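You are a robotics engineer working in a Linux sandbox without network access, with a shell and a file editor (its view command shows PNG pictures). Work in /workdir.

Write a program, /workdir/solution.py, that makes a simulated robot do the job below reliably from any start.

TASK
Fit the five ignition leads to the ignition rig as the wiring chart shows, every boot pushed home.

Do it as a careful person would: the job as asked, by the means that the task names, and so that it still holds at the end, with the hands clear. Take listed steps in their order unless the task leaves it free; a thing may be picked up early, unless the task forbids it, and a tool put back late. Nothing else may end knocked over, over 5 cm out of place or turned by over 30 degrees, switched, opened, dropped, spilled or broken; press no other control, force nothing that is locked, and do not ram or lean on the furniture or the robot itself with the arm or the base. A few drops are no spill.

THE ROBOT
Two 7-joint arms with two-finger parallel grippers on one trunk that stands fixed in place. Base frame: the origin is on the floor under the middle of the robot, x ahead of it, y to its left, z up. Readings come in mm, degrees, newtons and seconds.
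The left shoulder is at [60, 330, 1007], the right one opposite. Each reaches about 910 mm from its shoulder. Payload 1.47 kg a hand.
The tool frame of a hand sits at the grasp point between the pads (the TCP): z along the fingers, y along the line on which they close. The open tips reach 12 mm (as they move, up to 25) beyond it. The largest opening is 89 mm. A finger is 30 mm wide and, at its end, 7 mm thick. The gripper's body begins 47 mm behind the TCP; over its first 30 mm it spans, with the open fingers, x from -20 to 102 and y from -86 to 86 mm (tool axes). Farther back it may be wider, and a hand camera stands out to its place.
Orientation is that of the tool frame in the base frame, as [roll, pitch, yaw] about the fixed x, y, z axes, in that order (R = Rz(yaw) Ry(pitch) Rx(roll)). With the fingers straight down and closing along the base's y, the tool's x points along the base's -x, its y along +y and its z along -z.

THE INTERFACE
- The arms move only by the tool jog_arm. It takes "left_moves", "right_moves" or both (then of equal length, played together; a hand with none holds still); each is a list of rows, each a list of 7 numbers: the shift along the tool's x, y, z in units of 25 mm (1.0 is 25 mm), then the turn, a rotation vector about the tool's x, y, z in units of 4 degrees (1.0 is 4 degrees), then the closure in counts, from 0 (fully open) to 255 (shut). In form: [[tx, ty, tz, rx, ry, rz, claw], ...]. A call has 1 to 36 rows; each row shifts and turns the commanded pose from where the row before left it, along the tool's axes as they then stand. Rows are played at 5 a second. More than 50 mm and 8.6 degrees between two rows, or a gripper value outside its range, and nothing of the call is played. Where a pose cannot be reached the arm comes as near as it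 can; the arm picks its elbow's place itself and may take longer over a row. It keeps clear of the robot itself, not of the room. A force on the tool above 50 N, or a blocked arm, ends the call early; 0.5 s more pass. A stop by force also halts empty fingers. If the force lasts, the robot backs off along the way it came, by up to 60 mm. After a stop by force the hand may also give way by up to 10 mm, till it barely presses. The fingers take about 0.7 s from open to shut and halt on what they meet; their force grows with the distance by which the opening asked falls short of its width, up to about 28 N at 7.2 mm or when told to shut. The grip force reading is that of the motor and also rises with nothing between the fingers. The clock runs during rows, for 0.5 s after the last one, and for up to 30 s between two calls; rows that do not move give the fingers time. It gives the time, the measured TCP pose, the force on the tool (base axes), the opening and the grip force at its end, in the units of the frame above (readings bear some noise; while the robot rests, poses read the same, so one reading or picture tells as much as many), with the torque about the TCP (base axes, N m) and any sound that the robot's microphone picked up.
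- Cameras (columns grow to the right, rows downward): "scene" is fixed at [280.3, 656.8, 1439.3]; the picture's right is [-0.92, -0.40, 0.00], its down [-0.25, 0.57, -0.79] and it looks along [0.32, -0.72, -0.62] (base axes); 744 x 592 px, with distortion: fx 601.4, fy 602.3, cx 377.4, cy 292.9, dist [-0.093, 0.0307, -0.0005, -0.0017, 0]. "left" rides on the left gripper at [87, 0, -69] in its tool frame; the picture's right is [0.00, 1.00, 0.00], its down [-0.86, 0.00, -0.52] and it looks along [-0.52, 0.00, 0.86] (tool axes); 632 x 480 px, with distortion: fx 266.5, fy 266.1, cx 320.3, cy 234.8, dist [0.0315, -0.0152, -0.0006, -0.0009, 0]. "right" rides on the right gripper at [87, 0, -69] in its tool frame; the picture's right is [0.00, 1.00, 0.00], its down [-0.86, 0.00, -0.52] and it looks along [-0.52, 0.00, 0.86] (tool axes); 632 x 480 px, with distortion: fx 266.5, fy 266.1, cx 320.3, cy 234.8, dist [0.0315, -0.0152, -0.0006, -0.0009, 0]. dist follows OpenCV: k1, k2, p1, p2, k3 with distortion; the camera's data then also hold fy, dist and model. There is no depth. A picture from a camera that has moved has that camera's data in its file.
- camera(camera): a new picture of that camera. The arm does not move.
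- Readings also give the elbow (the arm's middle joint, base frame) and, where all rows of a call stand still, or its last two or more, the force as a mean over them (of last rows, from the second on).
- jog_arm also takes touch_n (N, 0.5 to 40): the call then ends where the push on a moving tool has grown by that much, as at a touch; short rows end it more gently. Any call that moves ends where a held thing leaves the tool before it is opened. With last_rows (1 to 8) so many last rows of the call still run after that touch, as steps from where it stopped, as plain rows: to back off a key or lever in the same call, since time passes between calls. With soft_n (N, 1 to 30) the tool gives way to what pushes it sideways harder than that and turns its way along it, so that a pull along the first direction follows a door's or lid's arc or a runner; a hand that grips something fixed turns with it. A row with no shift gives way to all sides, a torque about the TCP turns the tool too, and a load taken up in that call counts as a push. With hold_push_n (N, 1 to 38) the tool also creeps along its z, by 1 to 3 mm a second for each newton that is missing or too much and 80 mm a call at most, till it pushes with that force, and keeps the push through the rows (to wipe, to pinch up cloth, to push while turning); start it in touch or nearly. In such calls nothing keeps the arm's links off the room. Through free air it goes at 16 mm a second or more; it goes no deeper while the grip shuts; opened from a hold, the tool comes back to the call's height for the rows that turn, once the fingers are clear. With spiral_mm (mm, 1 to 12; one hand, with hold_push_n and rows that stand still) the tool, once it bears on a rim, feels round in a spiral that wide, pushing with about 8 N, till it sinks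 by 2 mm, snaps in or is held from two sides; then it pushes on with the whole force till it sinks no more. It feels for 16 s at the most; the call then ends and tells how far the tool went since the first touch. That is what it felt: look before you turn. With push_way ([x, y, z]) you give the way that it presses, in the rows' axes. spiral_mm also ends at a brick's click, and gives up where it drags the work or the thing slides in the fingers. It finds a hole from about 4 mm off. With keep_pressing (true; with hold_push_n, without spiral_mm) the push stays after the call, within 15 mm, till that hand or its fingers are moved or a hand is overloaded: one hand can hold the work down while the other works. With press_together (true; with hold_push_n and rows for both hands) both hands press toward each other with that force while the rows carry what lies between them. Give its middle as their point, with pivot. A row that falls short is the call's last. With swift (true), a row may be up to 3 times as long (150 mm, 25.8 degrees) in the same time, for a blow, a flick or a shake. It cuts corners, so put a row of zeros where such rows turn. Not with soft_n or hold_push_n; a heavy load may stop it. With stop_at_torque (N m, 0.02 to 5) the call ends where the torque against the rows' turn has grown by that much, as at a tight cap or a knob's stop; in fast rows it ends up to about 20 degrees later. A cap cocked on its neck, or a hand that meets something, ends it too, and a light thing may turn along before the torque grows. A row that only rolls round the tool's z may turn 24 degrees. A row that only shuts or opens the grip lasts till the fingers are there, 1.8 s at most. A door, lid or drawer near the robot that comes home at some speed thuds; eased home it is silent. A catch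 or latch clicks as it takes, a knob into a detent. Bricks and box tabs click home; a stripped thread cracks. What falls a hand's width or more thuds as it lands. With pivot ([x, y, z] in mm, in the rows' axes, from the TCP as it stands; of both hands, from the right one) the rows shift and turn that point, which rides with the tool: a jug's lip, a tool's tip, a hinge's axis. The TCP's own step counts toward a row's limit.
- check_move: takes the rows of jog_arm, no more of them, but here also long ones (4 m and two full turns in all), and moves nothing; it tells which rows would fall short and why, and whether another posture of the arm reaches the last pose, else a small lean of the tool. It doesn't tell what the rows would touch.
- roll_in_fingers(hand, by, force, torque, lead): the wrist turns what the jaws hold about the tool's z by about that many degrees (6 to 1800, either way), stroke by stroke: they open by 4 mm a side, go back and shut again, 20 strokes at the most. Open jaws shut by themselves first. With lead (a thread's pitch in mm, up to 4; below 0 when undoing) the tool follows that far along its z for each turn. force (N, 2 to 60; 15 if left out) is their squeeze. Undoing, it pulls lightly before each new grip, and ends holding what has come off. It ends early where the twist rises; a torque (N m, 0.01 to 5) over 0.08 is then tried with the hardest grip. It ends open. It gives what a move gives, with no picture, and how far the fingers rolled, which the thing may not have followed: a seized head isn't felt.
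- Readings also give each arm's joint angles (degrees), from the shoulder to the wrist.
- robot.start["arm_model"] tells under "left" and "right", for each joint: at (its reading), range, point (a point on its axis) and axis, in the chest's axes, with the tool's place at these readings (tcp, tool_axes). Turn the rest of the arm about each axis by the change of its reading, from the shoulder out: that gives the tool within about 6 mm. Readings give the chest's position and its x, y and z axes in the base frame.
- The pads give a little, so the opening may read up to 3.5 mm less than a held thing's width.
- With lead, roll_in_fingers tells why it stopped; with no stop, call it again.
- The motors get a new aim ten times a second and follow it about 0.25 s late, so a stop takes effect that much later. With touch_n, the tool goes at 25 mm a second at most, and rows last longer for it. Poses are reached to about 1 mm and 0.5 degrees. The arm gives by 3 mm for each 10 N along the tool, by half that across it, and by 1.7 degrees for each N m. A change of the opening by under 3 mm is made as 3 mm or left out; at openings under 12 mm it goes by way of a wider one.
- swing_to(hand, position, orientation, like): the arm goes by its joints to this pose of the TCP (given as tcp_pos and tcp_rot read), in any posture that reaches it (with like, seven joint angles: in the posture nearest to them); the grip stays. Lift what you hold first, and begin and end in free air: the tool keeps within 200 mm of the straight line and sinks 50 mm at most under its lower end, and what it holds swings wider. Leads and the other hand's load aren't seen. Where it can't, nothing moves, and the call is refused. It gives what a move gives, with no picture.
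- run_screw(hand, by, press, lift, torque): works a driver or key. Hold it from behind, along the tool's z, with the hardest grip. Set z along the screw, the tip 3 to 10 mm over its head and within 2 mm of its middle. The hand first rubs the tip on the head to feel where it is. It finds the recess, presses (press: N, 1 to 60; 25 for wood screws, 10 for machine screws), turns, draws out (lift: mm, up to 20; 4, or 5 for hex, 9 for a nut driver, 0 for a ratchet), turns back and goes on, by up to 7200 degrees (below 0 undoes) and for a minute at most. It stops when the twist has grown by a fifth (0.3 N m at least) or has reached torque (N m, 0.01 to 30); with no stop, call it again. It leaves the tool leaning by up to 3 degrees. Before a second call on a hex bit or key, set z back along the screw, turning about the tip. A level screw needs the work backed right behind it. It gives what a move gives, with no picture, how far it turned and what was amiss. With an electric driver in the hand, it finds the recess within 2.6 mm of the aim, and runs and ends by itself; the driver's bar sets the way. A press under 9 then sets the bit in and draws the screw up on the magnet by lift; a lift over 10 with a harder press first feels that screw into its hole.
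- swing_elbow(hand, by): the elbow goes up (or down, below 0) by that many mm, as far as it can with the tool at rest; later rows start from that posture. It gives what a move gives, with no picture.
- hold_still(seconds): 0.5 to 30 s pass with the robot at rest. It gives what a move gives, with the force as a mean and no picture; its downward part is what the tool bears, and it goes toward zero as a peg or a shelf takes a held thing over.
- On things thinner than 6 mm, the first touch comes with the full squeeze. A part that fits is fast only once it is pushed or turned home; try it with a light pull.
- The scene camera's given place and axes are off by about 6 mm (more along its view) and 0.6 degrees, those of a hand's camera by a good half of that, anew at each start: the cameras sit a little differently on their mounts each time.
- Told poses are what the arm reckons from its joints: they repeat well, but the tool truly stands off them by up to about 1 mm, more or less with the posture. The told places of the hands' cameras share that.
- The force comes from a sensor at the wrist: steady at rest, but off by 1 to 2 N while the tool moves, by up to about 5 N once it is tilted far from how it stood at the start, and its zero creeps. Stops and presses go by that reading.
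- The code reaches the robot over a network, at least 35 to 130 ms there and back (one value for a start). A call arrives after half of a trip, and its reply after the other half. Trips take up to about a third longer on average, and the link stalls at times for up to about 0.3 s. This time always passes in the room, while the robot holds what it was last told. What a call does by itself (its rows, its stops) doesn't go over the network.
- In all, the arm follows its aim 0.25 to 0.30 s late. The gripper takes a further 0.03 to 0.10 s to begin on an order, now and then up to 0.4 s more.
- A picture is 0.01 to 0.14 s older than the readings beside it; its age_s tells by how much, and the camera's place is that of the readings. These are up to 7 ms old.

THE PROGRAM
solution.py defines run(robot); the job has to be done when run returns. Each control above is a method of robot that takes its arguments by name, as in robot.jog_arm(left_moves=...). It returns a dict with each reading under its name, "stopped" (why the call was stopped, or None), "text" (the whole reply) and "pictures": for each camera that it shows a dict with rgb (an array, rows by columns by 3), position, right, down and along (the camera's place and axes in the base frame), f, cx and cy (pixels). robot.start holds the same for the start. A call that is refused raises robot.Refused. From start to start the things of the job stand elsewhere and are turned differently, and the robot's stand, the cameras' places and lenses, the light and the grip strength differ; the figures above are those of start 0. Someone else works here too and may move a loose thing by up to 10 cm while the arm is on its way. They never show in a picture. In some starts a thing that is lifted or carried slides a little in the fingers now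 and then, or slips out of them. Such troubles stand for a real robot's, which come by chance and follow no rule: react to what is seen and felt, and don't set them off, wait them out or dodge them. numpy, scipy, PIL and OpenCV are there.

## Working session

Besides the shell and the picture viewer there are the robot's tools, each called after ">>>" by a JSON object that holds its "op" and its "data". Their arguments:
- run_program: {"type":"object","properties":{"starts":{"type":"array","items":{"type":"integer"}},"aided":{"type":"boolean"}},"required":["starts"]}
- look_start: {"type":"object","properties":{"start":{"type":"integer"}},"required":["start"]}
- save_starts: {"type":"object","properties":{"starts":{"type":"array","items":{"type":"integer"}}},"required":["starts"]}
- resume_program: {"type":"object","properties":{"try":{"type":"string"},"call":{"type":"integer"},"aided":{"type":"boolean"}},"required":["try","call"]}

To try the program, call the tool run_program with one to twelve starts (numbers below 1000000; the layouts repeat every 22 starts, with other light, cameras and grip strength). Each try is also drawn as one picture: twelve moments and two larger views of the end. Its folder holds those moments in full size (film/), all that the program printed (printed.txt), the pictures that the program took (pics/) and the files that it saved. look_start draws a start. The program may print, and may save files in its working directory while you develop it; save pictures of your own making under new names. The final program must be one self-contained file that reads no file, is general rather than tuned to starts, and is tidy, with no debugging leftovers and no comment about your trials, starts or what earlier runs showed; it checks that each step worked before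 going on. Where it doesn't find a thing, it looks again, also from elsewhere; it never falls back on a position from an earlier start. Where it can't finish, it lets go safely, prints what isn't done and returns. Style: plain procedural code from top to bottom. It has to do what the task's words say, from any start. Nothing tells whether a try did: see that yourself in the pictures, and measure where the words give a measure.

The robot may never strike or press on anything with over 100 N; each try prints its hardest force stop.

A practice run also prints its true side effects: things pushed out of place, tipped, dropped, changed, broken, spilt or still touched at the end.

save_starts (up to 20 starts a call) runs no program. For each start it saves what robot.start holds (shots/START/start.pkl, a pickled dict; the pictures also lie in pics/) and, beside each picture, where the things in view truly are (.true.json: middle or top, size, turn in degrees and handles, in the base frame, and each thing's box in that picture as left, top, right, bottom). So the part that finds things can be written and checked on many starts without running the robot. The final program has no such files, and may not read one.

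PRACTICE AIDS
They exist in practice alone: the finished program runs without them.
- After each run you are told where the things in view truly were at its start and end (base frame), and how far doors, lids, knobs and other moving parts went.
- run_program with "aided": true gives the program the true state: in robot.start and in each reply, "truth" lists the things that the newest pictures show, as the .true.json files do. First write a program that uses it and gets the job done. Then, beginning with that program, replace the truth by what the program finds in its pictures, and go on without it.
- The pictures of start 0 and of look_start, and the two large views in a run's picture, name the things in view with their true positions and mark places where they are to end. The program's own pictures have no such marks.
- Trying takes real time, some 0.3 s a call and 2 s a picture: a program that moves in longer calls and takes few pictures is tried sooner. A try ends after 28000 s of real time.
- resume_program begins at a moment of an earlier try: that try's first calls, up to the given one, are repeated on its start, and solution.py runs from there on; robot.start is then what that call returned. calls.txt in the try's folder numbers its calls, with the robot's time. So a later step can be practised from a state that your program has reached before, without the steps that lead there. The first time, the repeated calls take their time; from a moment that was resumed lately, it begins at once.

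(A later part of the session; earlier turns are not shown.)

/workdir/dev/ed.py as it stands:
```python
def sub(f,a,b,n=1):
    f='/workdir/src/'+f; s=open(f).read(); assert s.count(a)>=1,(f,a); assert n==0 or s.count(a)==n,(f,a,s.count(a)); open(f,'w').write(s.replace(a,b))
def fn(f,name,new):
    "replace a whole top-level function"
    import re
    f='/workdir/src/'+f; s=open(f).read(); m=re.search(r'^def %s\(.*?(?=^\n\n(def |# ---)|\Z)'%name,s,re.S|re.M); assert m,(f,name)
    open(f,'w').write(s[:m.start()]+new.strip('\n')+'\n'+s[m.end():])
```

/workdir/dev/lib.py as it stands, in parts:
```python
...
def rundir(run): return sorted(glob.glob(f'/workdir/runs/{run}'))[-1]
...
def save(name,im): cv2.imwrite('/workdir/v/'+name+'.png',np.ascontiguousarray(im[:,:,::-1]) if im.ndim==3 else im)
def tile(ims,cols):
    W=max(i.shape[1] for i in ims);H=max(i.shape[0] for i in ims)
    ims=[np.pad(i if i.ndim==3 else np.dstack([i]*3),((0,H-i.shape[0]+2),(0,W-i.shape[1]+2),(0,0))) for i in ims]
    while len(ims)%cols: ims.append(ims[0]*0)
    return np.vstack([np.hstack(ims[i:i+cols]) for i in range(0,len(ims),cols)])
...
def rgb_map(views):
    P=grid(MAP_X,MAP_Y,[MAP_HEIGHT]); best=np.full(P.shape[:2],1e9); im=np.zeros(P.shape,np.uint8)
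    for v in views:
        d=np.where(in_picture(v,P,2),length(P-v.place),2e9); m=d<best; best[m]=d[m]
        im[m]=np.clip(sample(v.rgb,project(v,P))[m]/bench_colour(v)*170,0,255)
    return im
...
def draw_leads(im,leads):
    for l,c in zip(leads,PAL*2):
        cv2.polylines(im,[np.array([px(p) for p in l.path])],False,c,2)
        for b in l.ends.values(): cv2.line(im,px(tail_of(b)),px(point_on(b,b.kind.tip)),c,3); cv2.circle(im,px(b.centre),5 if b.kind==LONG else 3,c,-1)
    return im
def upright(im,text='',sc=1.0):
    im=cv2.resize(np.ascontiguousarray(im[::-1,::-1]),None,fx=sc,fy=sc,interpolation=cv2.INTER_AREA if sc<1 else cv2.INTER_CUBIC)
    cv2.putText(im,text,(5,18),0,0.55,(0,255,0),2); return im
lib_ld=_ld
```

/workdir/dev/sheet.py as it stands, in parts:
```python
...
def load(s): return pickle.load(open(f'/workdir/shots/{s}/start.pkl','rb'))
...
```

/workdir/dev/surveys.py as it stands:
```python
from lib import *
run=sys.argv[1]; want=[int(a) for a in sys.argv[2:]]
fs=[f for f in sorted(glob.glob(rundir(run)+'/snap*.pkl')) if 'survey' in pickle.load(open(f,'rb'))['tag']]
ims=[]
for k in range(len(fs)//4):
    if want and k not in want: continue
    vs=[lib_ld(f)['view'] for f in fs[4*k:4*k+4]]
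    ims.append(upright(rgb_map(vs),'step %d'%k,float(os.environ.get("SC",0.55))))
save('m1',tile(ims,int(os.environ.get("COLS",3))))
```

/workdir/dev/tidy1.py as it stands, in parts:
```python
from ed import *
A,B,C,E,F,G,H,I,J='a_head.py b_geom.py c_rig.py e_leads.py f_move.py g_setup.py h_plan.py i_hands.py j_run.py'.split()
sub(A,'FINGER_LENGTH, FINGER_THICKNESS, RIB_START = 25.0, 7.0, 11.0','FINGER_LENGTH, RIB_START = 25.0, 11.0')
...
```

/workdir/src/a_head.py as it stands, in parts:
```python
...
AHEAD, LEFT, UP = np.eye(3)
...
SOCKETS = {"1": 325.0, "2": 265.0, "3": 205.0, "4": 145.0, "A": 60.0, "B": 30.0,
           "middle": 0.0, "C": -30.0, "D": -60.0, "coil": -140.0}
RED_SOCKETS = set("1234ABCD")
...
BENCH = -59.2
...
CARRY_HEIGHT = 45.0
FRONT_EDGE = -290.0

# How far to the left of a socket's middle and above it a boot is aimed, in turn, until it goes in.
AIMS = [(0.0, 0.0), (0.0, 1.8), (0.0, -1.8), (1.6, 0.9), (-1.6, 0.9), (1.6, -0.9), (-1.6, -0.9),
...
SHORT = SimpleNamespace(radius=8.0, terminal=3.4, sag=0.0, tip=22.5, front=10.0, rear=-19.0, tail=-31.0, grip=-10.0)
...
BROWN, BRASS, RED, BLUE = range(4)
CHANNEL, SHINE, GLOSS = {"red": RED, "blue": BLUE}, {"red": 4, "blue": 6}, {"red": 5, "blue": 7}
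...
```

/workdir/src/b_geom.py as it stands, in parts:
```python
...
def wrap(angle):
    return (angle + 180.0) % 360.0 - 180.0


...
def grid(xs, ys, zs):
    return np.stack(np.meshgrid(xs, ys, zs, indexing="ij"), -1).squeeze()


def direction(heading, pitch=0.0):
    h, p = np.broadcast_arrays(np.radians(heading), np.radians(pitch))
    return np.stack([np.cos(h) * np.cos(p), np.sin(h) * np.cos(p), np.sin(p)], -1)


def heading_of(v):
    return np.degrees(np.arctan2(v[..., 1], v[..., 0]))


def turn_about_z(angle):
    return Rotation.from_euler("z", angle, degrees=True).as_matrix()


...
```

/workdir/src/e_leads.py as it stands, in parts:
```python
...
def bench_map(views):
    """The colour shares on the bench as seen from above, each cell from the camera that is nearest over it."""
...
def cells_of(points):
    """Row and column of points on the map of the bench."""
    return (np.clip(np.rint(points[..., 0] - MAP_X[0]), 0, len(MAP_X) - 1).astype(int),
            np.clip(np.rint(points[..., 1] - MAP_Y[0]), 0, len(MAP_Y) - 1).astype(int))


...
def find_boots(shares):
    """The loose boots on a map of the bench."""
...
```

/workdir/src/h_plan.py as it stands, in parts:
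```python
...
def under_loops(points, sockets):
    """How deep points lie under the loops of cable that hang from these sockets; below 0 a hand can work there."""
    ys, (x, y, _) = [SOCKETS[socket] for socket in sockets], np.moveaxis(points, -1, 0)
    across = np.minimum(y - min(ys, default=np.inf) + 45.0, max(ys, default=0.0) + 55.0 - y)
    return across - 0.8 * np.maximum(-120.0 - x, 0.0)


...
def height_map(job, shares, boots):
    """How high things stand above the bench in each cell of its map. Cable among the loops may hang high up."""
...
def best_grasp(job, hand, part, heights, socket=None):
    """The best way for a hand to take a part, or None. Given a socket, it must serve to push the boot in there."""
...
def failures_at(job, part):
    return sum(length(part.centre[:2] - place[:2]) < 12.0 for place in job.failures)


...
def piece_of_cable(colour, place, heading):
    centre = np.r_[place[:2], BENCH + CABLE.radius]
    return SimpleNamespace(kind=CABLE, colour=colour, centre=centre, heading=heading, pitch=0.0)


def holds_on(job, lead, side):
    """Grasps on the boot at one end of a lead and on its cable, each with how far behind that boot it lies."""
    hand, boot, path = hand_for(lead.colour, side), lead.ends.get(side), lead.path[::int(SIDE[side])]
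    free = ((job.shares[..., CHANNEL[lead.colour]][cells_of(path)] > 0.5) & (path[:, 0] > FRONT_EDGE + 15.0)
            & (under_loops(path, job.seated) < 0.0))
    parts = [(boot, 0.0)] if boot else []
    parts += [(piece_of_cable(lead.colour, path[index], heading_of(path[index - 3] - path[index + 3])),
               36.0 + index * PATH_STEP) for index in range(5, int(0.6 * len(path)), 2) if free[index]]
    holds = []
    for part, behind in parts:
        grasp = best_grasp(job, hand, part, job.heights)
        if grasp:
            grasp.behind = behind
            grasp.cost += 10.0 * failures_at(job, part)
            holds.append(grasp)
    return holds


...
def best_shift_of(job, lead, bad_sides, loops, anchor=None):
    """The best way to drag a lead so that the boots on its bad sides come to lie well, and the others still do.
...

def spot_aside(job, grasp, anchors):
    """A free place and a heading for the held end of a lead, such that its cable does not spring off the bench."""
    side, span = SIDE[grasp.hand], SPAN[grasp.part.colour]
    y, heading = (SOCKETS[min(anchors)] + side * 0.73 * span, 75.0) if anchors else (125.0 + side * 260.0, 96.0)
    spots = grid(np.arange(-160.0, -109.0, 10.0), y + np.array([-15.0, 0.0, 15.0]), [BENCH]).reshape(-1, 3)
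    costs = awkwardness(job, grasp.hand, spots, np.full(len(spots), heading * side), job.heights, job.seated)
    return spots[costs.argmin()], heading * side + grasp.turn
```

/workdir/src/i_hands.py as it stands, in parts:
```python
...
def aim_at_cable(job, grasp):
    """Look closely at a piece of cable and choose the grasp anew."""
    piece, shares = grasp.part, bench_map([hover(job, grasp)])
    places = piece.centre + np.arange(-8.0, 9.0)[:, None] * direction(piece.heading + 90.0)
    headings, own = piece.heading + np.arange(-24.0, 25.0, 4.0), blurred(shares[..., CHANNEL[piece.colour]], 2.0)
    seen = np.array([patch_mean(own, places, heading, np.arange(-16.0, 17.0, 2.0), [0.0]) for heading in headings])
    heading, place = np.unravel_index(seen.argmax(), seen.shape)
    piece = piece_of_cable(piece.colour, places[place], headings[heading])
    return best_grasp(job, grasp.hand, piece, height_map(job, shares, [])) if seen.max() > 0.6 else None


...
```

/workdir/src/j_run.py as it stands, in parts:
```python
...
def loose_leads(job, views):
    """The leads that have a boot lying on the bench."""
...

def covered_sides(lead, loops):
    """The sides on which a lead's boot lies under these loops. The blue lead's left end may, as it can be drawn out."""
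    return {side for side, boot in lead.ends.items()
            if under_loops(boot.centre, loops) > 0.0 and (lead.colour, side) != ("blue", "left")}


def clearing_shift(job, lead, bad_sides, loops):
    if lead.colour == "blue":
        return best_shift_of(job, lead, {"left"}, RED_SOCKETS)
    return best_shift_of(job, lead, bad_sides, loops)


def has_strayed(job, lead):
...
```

View /workdir/v/m2.png

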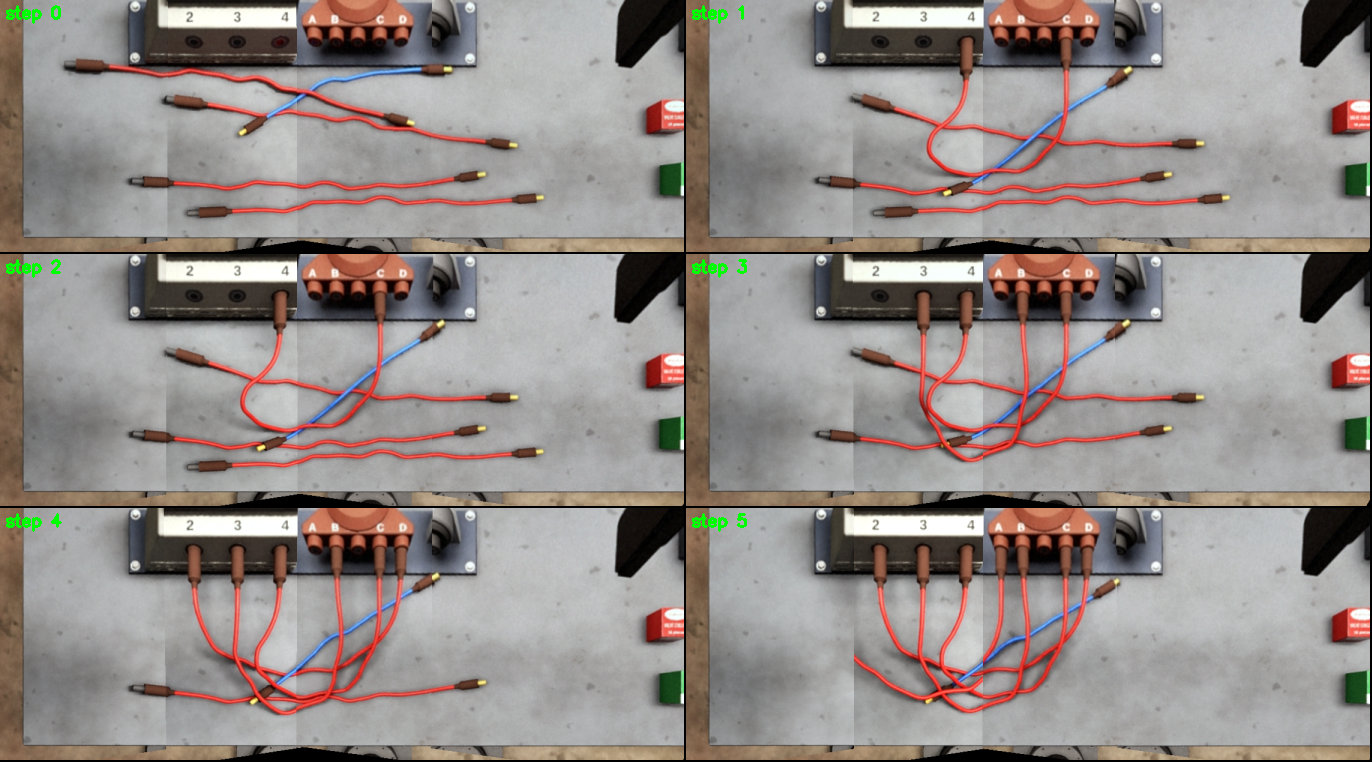

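View /workdir/v/m1.png

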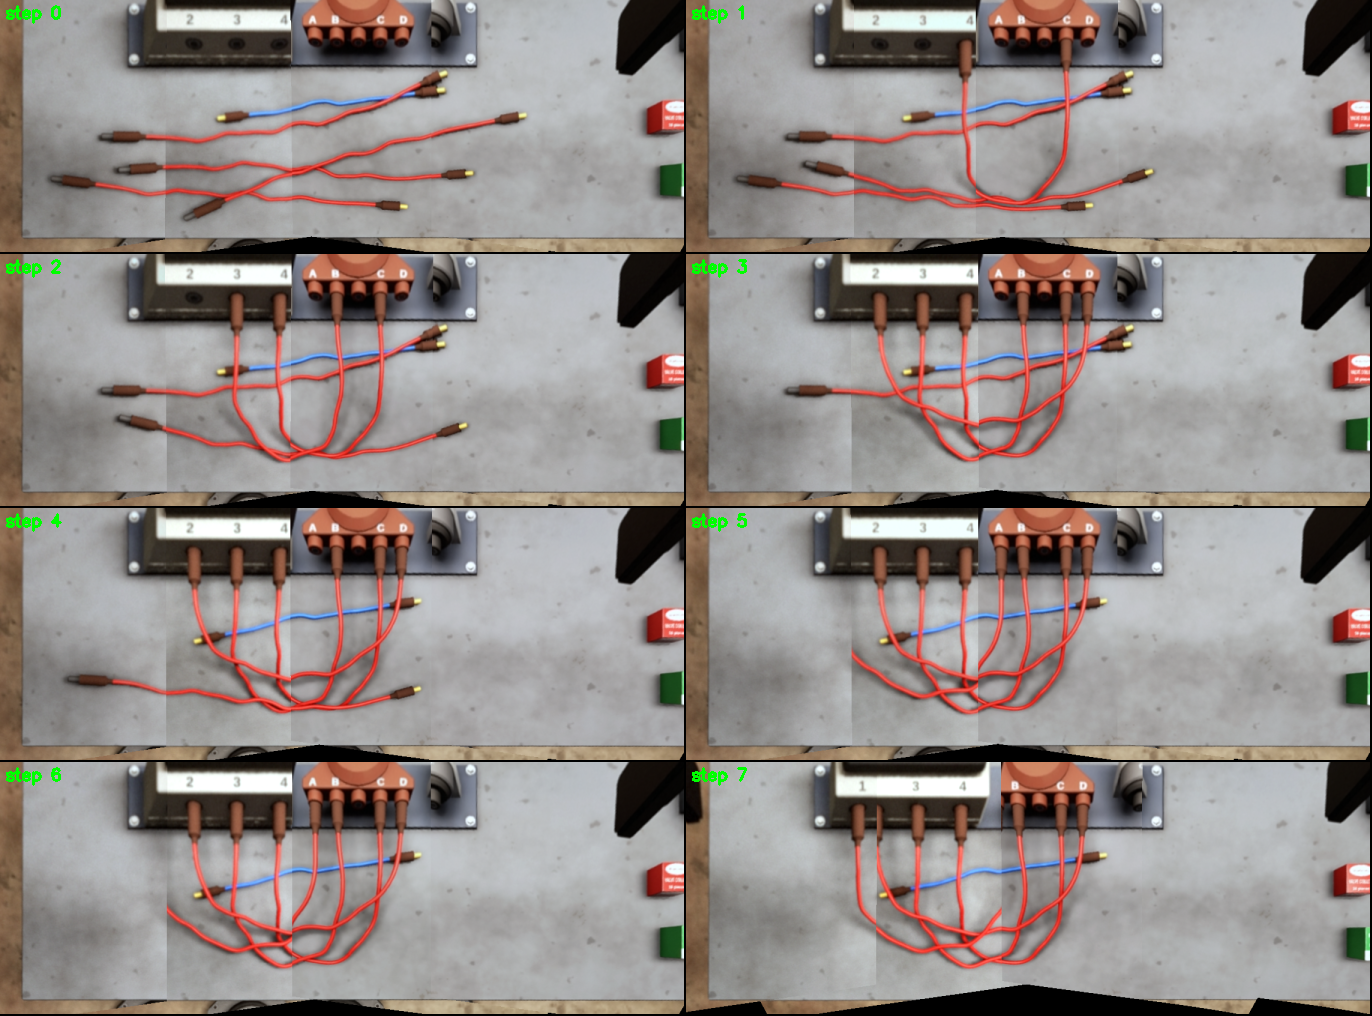

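```bash
cd /workdir/dev; cp ../v/m1.png ../v/m3.png; python t42.py 035_start145 0 1 2 3 4; python t42.py 035_start150 0 1 2 3 4; cp ../v/m3.png ../v/m1.png
```

```text
step 0 [] [('red', ['left', 'right'], False), ('red', ['left', 'right'], False), ('red', ['left', 'right'], False), ('red', ['left', 'right'], False), ('blue', ['left', 'right'], False)]
   CHOICE 7.3 fit_red [-244.  254.]
   CHOICE 3.8 shift_lead 3.2 [-92. -70.] [-170.  -50.]
   CHOICE 9.4 fit_red [-60. 296.]
   CHOICE 5.9 shift_lead 3.2 [-92. -70.] [-170.  -50.]
   CHOICE 0.3 fit_red [  0. 460.]
   CHOICE 7.0 fit_red [-192.  352.]
   CHOICE 3.5 shift_lead 3.2 [-92. -70.] [-170.  -50.]
   CHOICE 3.6 shift_lead 3.2 [-102.  180.] [-210. -390.]
step 1 ['4', 'C'] [('red', ['left', 'right'], False), ('red', ['left', 'right'], False), ('red', ['left', 'right'], False), ('blue', ['left', 'right'], False)]
   CHOICE 4.6 fit_red [-60. 292.]
   CHOICE 2.3 fit_red [-244.  254.]
   CHOICE 5.5 fit_red [-194.  346.]
   CHOICE 0.8 shift_lead 2.7 [-206.  148.] [-210. -400.]
step 2 ['4', 'C'] [('red', ['left', 'right'], False), ('red', ['left', 'right'], False), ('red', ['left', 'right'], False), ('blue', ['left', 'right'], False)]
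   CHOICE 4.6 fit_red [-60. 292.]
   CHOICE 2.3 fit_red [-244.  254.]
   CHOICE 5.5 fit_red [-194.  350.]
   CHOICE 0.8 shift_lead 2.7 [-208.  148.] [-210. -400.]
step 3 ['3', '4', 'B', 'C'] [('red', ['left', 'right'], False), ('red', ['left', 'right'], False), ('blue', ['left', 'right'], False)]
   CHOICE 3.4 fit_red [-60. 292.]
   CHOICE 10.5 fit_red [-194.  346.]
   CHOICE 6.7 shift_lead 1.2 [-60. 292.] [-100.  350.]
   CHOICE inf shift_lead inf
step 4 ['2', '3', '4', 'B', 'C', 'D'] [('red', ['left', 'right'], False), ('blue', ['left', 'right'], False)]
   CHOICE 5.5 fit_red [-194.  350.]
   CHOICE inf shift_lead inf
step 0 [] [('red', ['left', 'right'], False), ('red', ['left', 'right'], False), ('red', ['left', 'right'], False), ('red', ['left', 'right'], False), ('blue', ['left', 'right'], False)]
   CHOICE 1.5 fit_red [-242.  262.]
   CHOICE 5.5 fit_red [-192.  482.]
   CHOICE 2.3 hoist [-118.  398.]
   CHOICE 1.7 shift_lead 5.2 [-83.8   32.58] [-134.04  -54.73]
   CHOICE 5.3 fit_red [-172.  370.]
   CHOICE 3.9 shift_lead 3.0 [-86. 212.] [-190. -430.]
step 1 ['4', 'C'] [('red', ['left', 'right'], False), ('red', ['left', 'right'], False), ('red', ['left', 'right'], False), ('blue', ['left', 'right'], False)]
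   CHOICE 2.2 fit_red [-192.  482.]
   CHOICE 2.3 hoist [-118.  398.]
   CHOICE 2.4 shift_lead 9.5 [-118.  398.] [-120.  340.]
   CHOICE 5.6 fit_red [-172.  370.]
   CHOICE 4.2 shift_lead 4.8 [-86. 214.] [-210. -410.]
step 2 ['3', '4', 'B', 'C'] [('red', ['left', 'right'], False), ('red', ['left', 'right'], False), ('blue', ['left', 'right'], False)]
   CHOICE 2.3 hoist [-118.  398.]
   CHOICE 2.4 shift_lead 9.8 [-118.  398.] [-120.  340.]
   CHOICE 2.1 fit_red [-172.  370.]
   CHOICE inf shift_lead inf
step 3 ['2', '3', '4', 'B', 'C', 'D'] [('red', ['left', 'right'], False), ('blue', ['left', 'right'], False)]
   CHOICE 2.3 hoist [-118.  398.]
   CHOICE 2.6 shift_lead 10.9 [-118.  398.] [-130.  430.]
   CHOICE inf shift_lead inf
step 4 ['2', '3', '4', 'B', 'C', 'D'] [('red', ['left', 'right'], False), ('blue', ['right'], np.False_)]
   CHOICE 7.1 fit_red [-178.  454.]
   CHOICE inf shift_lead inf
```

```bash
cd /workdir/dev; python frompics.py 034_start138 034_start143 034_start159 035_start152 | awk '{printf "%s | ", $0} END {print ""}' | sed 's/survey//g; s/  */ /g'; SC=0.42 COLS=4 python surveys.py 034_start138
```

```text
034_start138 [ 619.8 -115.47 798.06] 0.11666338636342743 | 0 snap 17 call 42 | 1 snap 23 call 66 | 2 snap 34 call 138 4C | 3 snap 40 call 165 4C | 4 snap 46 call 190 4C | 5 snap 56 call 255 4C | 6 snap 66 call 323 34BC | 7 snap 72 call 347 34BC | 8 snap 78 call 372 34BC | 9 snap 84 call 398 34BC | 10 snap 95 call 470 234BCD | 11 snap 103 call 500 234BCD | 12 snap 109 call 530 234BCD | 13 snap 115 call 559 234BCD | 14 snap 121 call 584 234BCD | 15 snap 127 call 613 234BCD | 16 snap 133 call 637 234BCD | 17 snap 143 call 702 1234ABCD | 18 snap 150 call 743 1234ABmiddleCD | 19 snap 158 call 782 1234ABmiddleCDcoil | 034_start143 [ 719.37 -115. 797.97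] 0.0885962556872073 | 0 snap 18 call 43 | 1 snap 28 call 111 4C | 2 snap 36 call 140 4C | 3 snap 47 call 208 34BC | 4 snap 57 call 274 234BCD | 5 snap 67 call 341 1234ABCD | 6 snap 73 call 360 1234ABCD | 7 snap 79 call 384 1234ABCD | 8 snap 86 call 420 1234ABmiddleCD | 9 snap 94 call 461 1234ABmiddleCDcoil | 034_start159 [569.6 -15.17 797.88] 0.09877717807937358 | 0 snap 21 call 50 | 1 snap 28 call 89 | 2 snap 38 call 155 4C | 3 snap 44 call 180 4C | 4 snap 54 call 248 34BC | 5 snap 62 call 278 34BC | 6 snap 68 call 303 34BC | 7 snap 73 call 317 34BC | 8 snap 83 call 388 234BCD | 9 snap 89 call 414 234BCD | 10 snap 99 call 485 1234ABCD | 11 snap 105 call 505 1234ABCD | 12 snap 110 call 518 1234ABCD | 13 snap 116 call 543 1234ABCD | 14 snap 123 call 584 1234ABmiddleCD | 15 snap 131 call 624 1234ABmiddleCDcoil | 035_start152 [ 619.44 -115.46 798.29] 0.13275450410040435 | 0 snap 17 call 42 3 | 1 snap 23 call 66 3 | 2 snap 33 call 133 34C | 3 snap 39 call 158 4C | 4 snap 47 call 184 4C | 5 snap 53 call 209 4C | 6 snap 63 call 277 34BC | 7 snap 73 call 348 234BCD | 8 snap 83 call 416 1234ABCD | 9 snap 89 call 437 1234ABCD | 10 snap 94 call 450 1234ABCD | 11 snap 100 call 476 1234ABCD | 12 snap 108 call 516 1234ABmiddleCD | 13 snap 116 call 558 1234ABmiddleCDcoil | 
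```

View /workdir/v/m1.png

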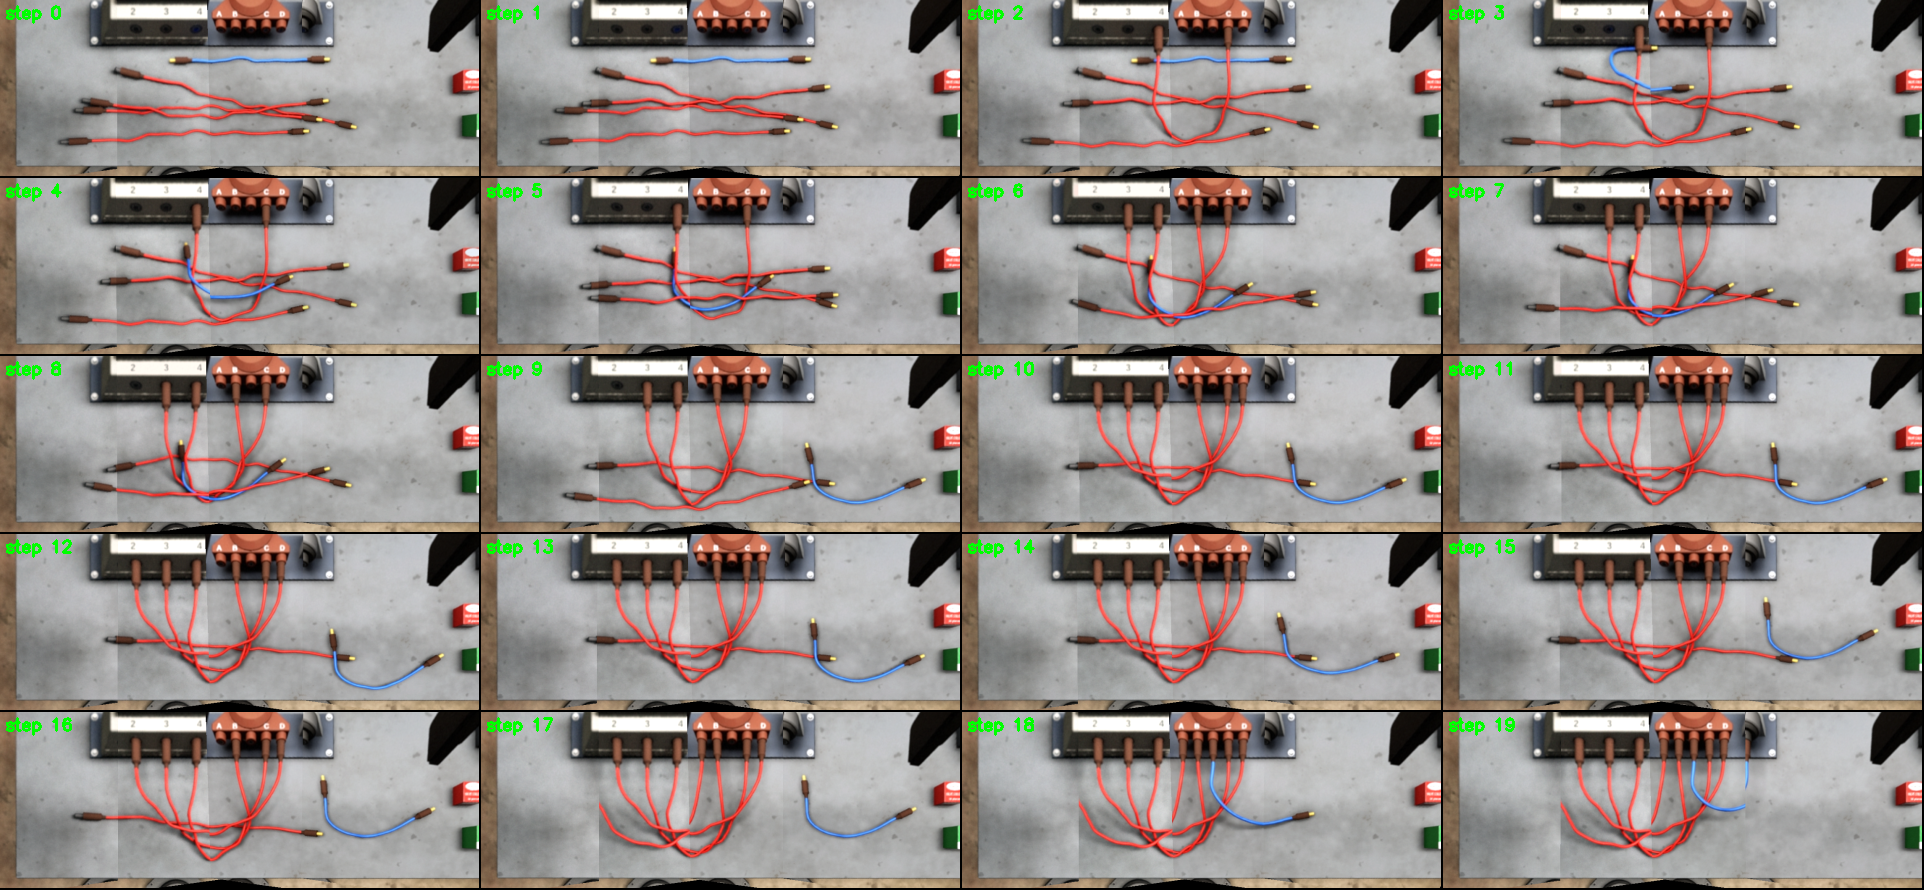

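```bash
cd /workdir/dev; python t42.py 034_start138 0 1 2 10 11 12 13; python - <<'E'
from lib import *
ims=[]
for run,steps in (('034_start143',[0,1,2,3,5,6,7]),('034_start159',[0,1,2,3,4,5,6,7,8,9,10,11,12]),('035_start152',[2,3,4,5,8,9,10,11])):
    fs=[f for f in sorted(glob.glob(rundir(run)+'/snap*.pkl')) if 'survey' in pickle.load(open(f,'rb'))['tag']]
    for k in steps:
        ims.append(upright(rgb_map([lib_ld(f)['view'] for f in fs[4*k:4*k+4]]),run[-3:]+' step %d'%k,0.42))
save('m2',tile(ims,4))
E
```

```text
step 0 [] [('red', ['left', 'right'], False), ('red', ['left', 'right'], False), ('red', ['left', 'right'], False), ('red', ['left', 'right'], False), ('blue', ['left', 'right'], False)]
   CHOICE 5.8 fit_red [-64. 300.]
   CHOICE 2.1 fit_red [-226.  424.]
   CHOICE 6.3 hoist [-154.  388.]
   CHOICE 6.3 hoist [-174. -144.]
   CHOICE 5.6 shift_lead 3.4 [-154.  388.] [-180.  380.]
   CHOICE 2.8 hoist [-134. -160.]
   CHOICE 2.1 shift_lead 3.4 [-134. -160.] [-100. -210.]
step 1 [] [('red', ['left', 'right'], False), ('red', ['left', 'right'], False), ('red', ['left', 'right'], False), ('red', ['left', 'right'], False), ('blue', ['left', 'right'], False)]
   CHOICE 1.5 fit_red [-154.  388.]
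   CHOICE 5.9 fit_red [-64. 300.]
   CHOICE 1.9 fit_red [-136.  330.]
   CHOICE 2.1 fit_red [-226.  424.]
step 2 ['4', 'C'] [('red', ['left', 'right'], False), ('red', ['left', 'right'], False), ('red', ['left', 'right'], False), ('red', ['right'], np.False_), ('blue', ['right'], np.False_)]
   CHOICE 10.9 fit_red [-64. 300.]
   CHOICE 7.5 shift_lead 4.5 [-36. 170.] [-100. -280.]
   CHOICE 7.3 fit_red [-228.  422.]
   CHOICE 4.0 shift_lead 4.5 [-36. 170.] [-100. -280.]
   CHOICE 8.3 fit_red [-136.  330.]
   CHOICE 4.9 shift_lead 4.5 [-36. 170.] [-100. -280.]
   CHOICE 2.8 hoist [-36. 170.]
   CHOICE 4.0 shift_lead 16.5 [-36. 170.] [-100. -280.]
   CHOICE 3.4 shift_lead 7.0 [ -32. -162.] [-150. -450.]
step 10 ['2', '3', '4', 'B', 'C', 'D'] [('red', ['left', 'right'], False), ('blue', ['left', 'right'], False)]
   CHOICE 1.9 fit_red [-152.  318.]
step 11 ['2', '3', '4', 'B', 'C', 'D'] [('red', ['left', 'right'], False), ('blue', ['left', 'right'], False)]
   CHOICE 2.2 fit_red [-152.  318.]
step 12 ['2', '3', '4', 'B', 'C', 'D'] [('red', ['left', 'right'], False), ('blue', ['left', 'right'], False)]
   CHOICE 2.2 fit_red [-142.  316.]
step 13 ['2', '3', '4', 'B', 'C', 'D'] [('red', ['left', 'right'], False), ('blue', ['left', 'right'], False)]
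   CHOICE 3.9 hoist [-142.  318.]
   CHOICE 3.9 hoist [-186. -222.]
   CHOICE 2.7 shift_lead 1.0 [-142.  318.] [-150.  380.]
   CHOICE 2.6 shift_lead 0.1 [-114. -192.] [-100. -160.]
```

View /workdir/v/m2.png

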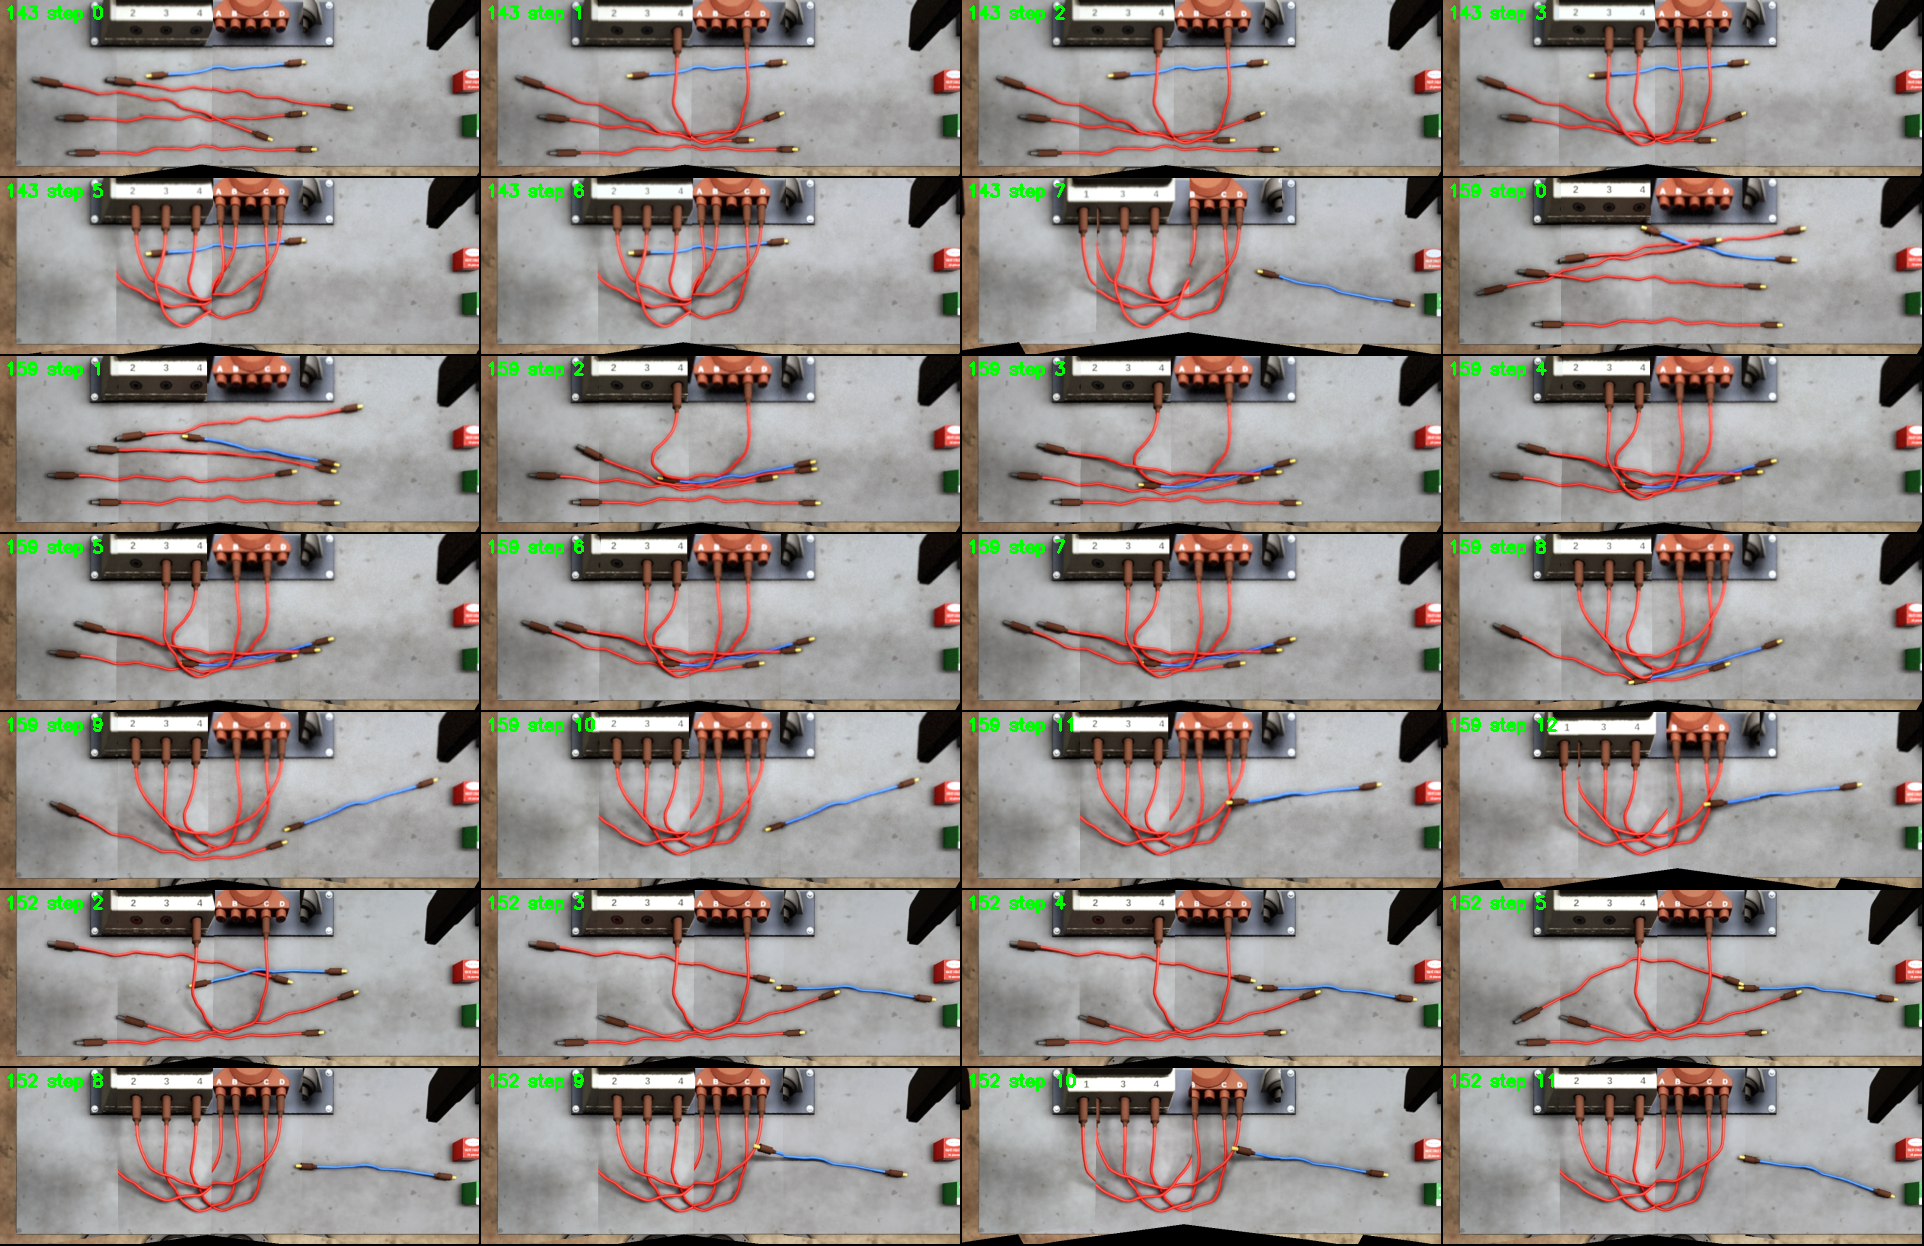

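```bash
cd /workdir; cp -r src src_v8; grep -n "DEV" src/h_plan.py src/j_run.py src/i_hands.py | cut -c1-170; cat dev/exp_lay.py | head -50; cd dev; cat > t60.py <<'E'
# colour of short boots on all saved surveys: old rule against new ones
from lib import *
out=[]
for d in sorted(glob.glob('/workdir/runs/0*')):
    if int(os.path.basename(d)[:3])<20: continue
    fs=[f for f in sorted(glob.glob(d+'/snap*.pkl')) if 'survey' in pickle.load(open(f,'rb'))['tag']]
    for k in range(len(fs)//4):
        ss=[lib_ld(f) for f in fs[4*k:4*k+4]]
        shares=bench_map([s['view'] for s in ss]); seated=ss[0]['seated']
        boots=[b for b in find_boots(shares) if not (b.centre[0] > -50.0 and abs(direction(b.heading)[0]) > 0.85 and any(abs(b.centre[1] - SOCKETS[s]) < 35.0 for s in seated))]
        im=rgb_map([s['view'] for s in ss])
        for b in boots:
            if b.kind==SHORT:
                P=b.centre+grid(np.arange(-110.,30),np.arange(-45.,46),[0.])@turn_about_z(b.heading).T
                out.append(dict(run=os.path.basename(d),k=k,c=b.centre,old=b.colour,seated=seated,sh=shares[cells_of(P)][...,2:4].astype(np.float16),im=im[cells_of(P)]))
pickle.dump(out,open('t60.pkl','wb')); print(len(out))
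E
time python t60.py
```

```text
src/h_plan.py:175:    log('   EDGE', round(seen.max(), 2), crossings[crossing], headings[heading])  #DEV
src/j_run.py:79:    for c in choices: log('   CHOICE', round(c[0], 1), c[1].__name__, *([c[3]['left'].part.centre[:2]] if c[1] is fit_red else [c[2].part.centre[:2]] if c
src/j_run.py:115:        log('   UNPLUG', sockets[fixed])  #DEV
src/j_run.py:135:    log('   OUT', outs)  #DEV
src/j_run.py:147:            log('   REPUSH', socket, out)  #DEV
src/j_run.py:160:            log('STEP', colour, *sockets.values(), fitted, 't', job.reading['t']); log_leads(job, leads)  #DEV
src/j_run.py:190:            log('SETBACK', setback)  #DEV
src/i_hands.py:39:    log_truth(job, 'quality %.2f' % quality, boot)  #DEV
src/i_hands.py:59:    log('   GRASP', hand, radius, 'along', grasp.along, 'turn', grasp.turn, 'lean', grasp.lean, 'roll', grasp.roll, 'depth', round(grasp.depth, 1))  #DE
src/i_hands.py:120:    log('   SHIFT', round(shift.cost, 1), shift.grasp.hand, shift.grasp.part.colour, shift.grasp.part.kind.radius, shift.grasp.part.centre, '->', shift
src/i_hands.py:141:    log('   LAYOUT', hand, colour, grasp.turn, held_point(job, hand), landing)  #DEV
src/i_hands.py:151:        log('   LAYOUT again')  #DEV
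src/i_hands.py:156:    log('   HOIST', grasp.hand, grasp.part.centre)  #DEV
src/i_hands.py:165:    log('   FETCH', grasp.part.centre, grasp.part.heading)  #DEV
src/i_hands.py:199:        log('   EARLY', early)  #DEV
src/i_hands.py:213:        log('      push', round(depths[-1], 1), force)  #DEV
src/i_hands.py:225:    log('      unloaded', force_on(job, hand) - unloaded)  #DEV
src/i_hands.py:247:        log_held(job, hand, 'before')  #DEV
src/i_hands.py:262:            log('   INSERT', socket, left, up, pose_of(job, hand)[0] - (home_pose(job, job.held[hand], socket) or [0])[0], force_on(job, hand))  #DEV
src/i_hands.py:267:        log('   MISSED', socket, left, up)  #DEV
src/i_hands.py:314:    log('   TAUT', round(length(apart), 1), round(length(tail(hand) - tail(other)), 1), bool(job.reading["stopped"]))  #DEV

def run(robot):
    job = new_job(robot)
    for colour, hand in TRIALS:
        try:
            leads = loose_leads(job, survey(job))
            log('STEP'); log_leads(job, leads)
            boots = [(side, b) for l in leads if l.colour == colour for side, b in l.ends.items()]
            boots.sort(key=lambda sb: sb[0] != hand)
            grasps = [g for g in (best_grasp(job, hand_for(colour, side), b, job.heights) for side, b in boots) if g]
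            if not grasps:
                log('NOGRASP'); continue
            hoist(job, grasps[0])
        except Setback as s:
            log("SETBACK", s)
            let_go(job)
    log('STEP'); log_leads(job, loose_leads(job, survey(job)))


TRIALS = [("red", "left"), ("red", "right"), ("blue", "right")]
Still running in the background as job /tmp/bash_jobs.1000/57277c919d51 (pid 5516).
```

```bash
cd /workdir/dev; python - <<'E'
from ed import *
fn('j_run.py','covered_sides','''
def covered_sides(lead, loops):
    """The sides on which these loops would keep a hand from a lead's boot.

    The blue lead is drawn out by its right end, so only that counts. That end must also be out of the nook beside the
    coil before tower D is taken, and from the first if the cable lies too near the rig to be held instead.
    """
    if lead.colour == "red":
        return {side for side, boot in lead.ends.items() if under_loops(boot.centre, loops) > 0.0}
    deepest = -55.0 if "D" in loops or lead.path[:, 0].min() > -65.0 else 60.0
    return {"right"} if under_loops(lead.path[-1], RED_SOCKETS) > deepest else set()
''')
fn('j_run.py','clearing_shift','''
def clearing_shift(job, lead, bad_sides, loops):
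    if lead.colour == "red":
        return best_shift_of(job, lead, bad_sides, loops)
    return min(best_shift_of(job, lead, {"left"}, RED_SOCKETS), feeding_shift(job, lead), key=lambda shift: shift.cost)
''')
sub('h_plan.py','''def spot_aside(''','''def feeding_shift(job, lead):
    """A short shift that works a lead's right end out from under the loops, holding its cable in a gap between them."""
    path, best = lead.path, SimpleNamespace(cost=np.inf)
    room = cv2.distanceTransform((job.shares[..., RED] < 0.5).astype(np.uint8), cv2.DIST_L2, 3)
    free = (job.shares[..., CHANNEL[lead.colour]][cells_of(path)] > 0.5) & (under_loops(path, job.seated) > 0.0)
    for index in np.flatnonzero(free[5:-5]) + 5:
        piece = piece_of_cable(lead.colour, path[index], heading_of(path[index + 3] - path[index - 3]))
        cost = 20.0 - min(room[cells_of(piece.centre - 6.0 * LEFT)], 50.0) / 6.0 + 10.0 * failures_at(job, piece)
        grasp = cost < best.cost and best_grasp(job, "right", piece, job.heights)
        if grasp:
            way = heading_of(OPEN_BENCH - piece.centre)
            turn = np.clip(wrap(way - heading_of(path[-1] - piece.centre)), -25.0, 25.0)
            best = SimpleNamespace(cost=cost, grasp=grasp, place=piece.centre + 45.0 * direction(way),
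                                   heading=piece.heading + turn, height=BENCH + 28.0)
    return best


def spot_aside(''')
sub('a_head.py','FRONT_EDGE = -290.0\n','FRONT_EDGE = -290.0\nOPEN_BENCH = np.array([-160.0, -250.0, BENCH])\n')
sub('h_plan.py','''each with how far behind that boot it lies."""''','''each with how far behind that boot it lies.

    The blue lead is not held on the left of the loops, as it would wind round them on its way to the right.
    """''')
sub('h_plan.py','''        grasp = best_grasp(job, hand, part, job.heights)
        if grasp:
            grasp.behind''','''        grasp = best_grasp(job, hand, part, job.heights)
        if grasp and not (lead.colour == "blue" and job.seated and part.centre[1] > 0.0):
            grasp.behind''')
sub('i_hands.py','''    """Look closely at a piece of cable and choose the grasp anew."""''','''    """Look closely at a piece of cable and choose the grasp anew. Loops that hang over it are judged from high above."""''')
sub('i_hands.py','''    return best_grasp(job, grasp.hand, piece, height_map(job, shares, [])) if seen.max() > 0.6 else None''',
'''    heights = job.heights if under_loops(piece.centre, job.seated) > 0.0 else height_map(job, shares, [])
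    return best_grasp(job, grasp.hand, piece, heights) if seen.max() > 0.6 else None''')
E
cat > t61.py <<'E'
# blue lead's clearing shift offline
from lib import *
def mkjob(ss):
    return SimpleNamespace(rig=ss[0]['rig'],seated=set(ss[0]['seated']),failures=[],shifts=0,setbacks=0,held={},sockets={},chance=np.random.default_rng(0))
run=sys.argv[1]
fs=[f for f in sorted(glob.glob(rundir(run)+'/snap*.pkl')) if 'survey' in pickle.load(open(f,'rb'))['tag']]
ims=[]
for k in map(int,sys.argv[2:]):
    ss=[lib_ld(f) for f in fs[4*k:4*k+4]]
    job=mkjob(ss); vs=[s['view'] for s in ss]
    leads=loose_leads(job,vs)
    print('step',k,''.join(sorted(job.seated)),[(l.colour,list(l.ends)) for l in leads])
    im=draw_leads(rgb_map(vs),[l for l in leads if l.colour=='blue'])
    for l in leads:
        if l.colour=='blue':
            for name,s in (('drag',best_shift_of(job,l,{'left'},RED_SOCKETS)),('feed',feeding_shift(job,l))):
                print('   ',name,round(s.cost,1),*([s.grasp.part.centre[:2],round(s.grasp.part.heading),'->',s.place[:2],round(s.heading)] if s.cost<np.inf else []))
    ims.append(upright(im,'step %d'%k,0.6))
save('m1',tile(ims,2))
E
python t61.py 035_start145 1 3 4 5 6 7 8; python t61.py 035_start150 2 3 4 5 6 7 8; python t61.py 034_start143 1 3 5
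```

```text
step 1 4C [('red', ['left', 'right']), ('red', ['left', 'right']), ('red', ['left', 'right']), ('blue', ['left', 'right'])]
    drag 6.1 [ -18. -124.] -54 -> [ -50. -460.] -80
    feed 16.0 [-147.68   54.81] -52 -> [-149.5     9.85] -77
step 3 34BC [('red', ['left', 'right']), ('red', ['left', 'right']), ('blue', ['left', 'right'])]
    drag inf
    feed inf
step 4 234BCD [('red', ['left', 'right']), ('blue', ['left', 'right'])]
    drag inf
    feed 15.4 [-126.21   70.53] -44 -> [-130.93   25.78] -69
step 5 1234ABCD [('blue', ['right'])]
    drag 4.0 [ -22. -106.] -60 -> [-190. -450.] -97
    feed 17.2 [-111.45   56.99] -68 -> [-118.48   12.54] -93
step 6 1234ABCD [('blue', ['right'])]
    drag 4.0 [ -20. -106.] -54 -> [-190. -450.] -97
    feed 17.4 [-111.19   56.24] -66 -> [-118.28   11.8 ] -91
step 7 1234ABCD [('blue', ['right'])]
    drag inf
    feed inf
step 8 1234ABCD [('red', ['right'])]
step 2 34BC [('red', ['left', 'right']), ('red', ['left', 'right']), ('blue', ['left', 'right'])]
    drag inf
    feed 14.7 [-61.08  79.84] -75 -> [-74.01  36.74] -96
step 3 234BCD [('red', ['left', 'right']), ('blue', ['left', 'right'])]
    drag inf
    feed 14.9 [-61.94  81.73] -75 -> [-74.69  38.58] -96
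step 4 234BCD [('red', ['left', 'right']), ('blue', ['right'])]
    drag inf
    feed 12.2 [-69.68  90.65] -97 -> [-81.21  47.15] -119
step 5 1234ABCD [('blue', ['right'])]
    drag inf
    feed 16.6 [-69.27 104.87] -87 -> [-80.41  61.28] -107
step 6 1234ABCD [('blue', ['right'])]
    drag inf
    feed 16.3 [-69.45 106.88] -85 -> [-80.52  63.27] -106
step 7 1234ABCD [('blue', ['left', 'right'])]
    drag inf
    feed 12.0 [-71.15  96.62] -91 -> [-82.32  53.03] -113
step 8 1234ABCD [('red', ['right']), ('blue', ['left'])]
    drag inf
    feed 15.4 [-69.13 106.64] -85 -> [-80.24  63.03] -105
step 1 4C [('red', ['left', 'right']), ('red', ['left', 'right']), ('red', ['left', 'right']), ('blue', ['left', 'right'])]
    drag 4.0 [ -40. -106.] -84 -> [-190. -450.] -104
    feed inf
step 3 34BC [('red', ['left', 'right']), ('red', ['left', 'right']), ('blue', ['left', 'right'])]
    drag 4.0 [ -40. -106.] -84 -> [-190. -450.] -104
    feed inf
step 5 1234ABCD [('blue', ['left', 'right'])]
    drag 4.0 [ -40. -106.] -84 -> [-190. -450.] -104
    feed inf
```

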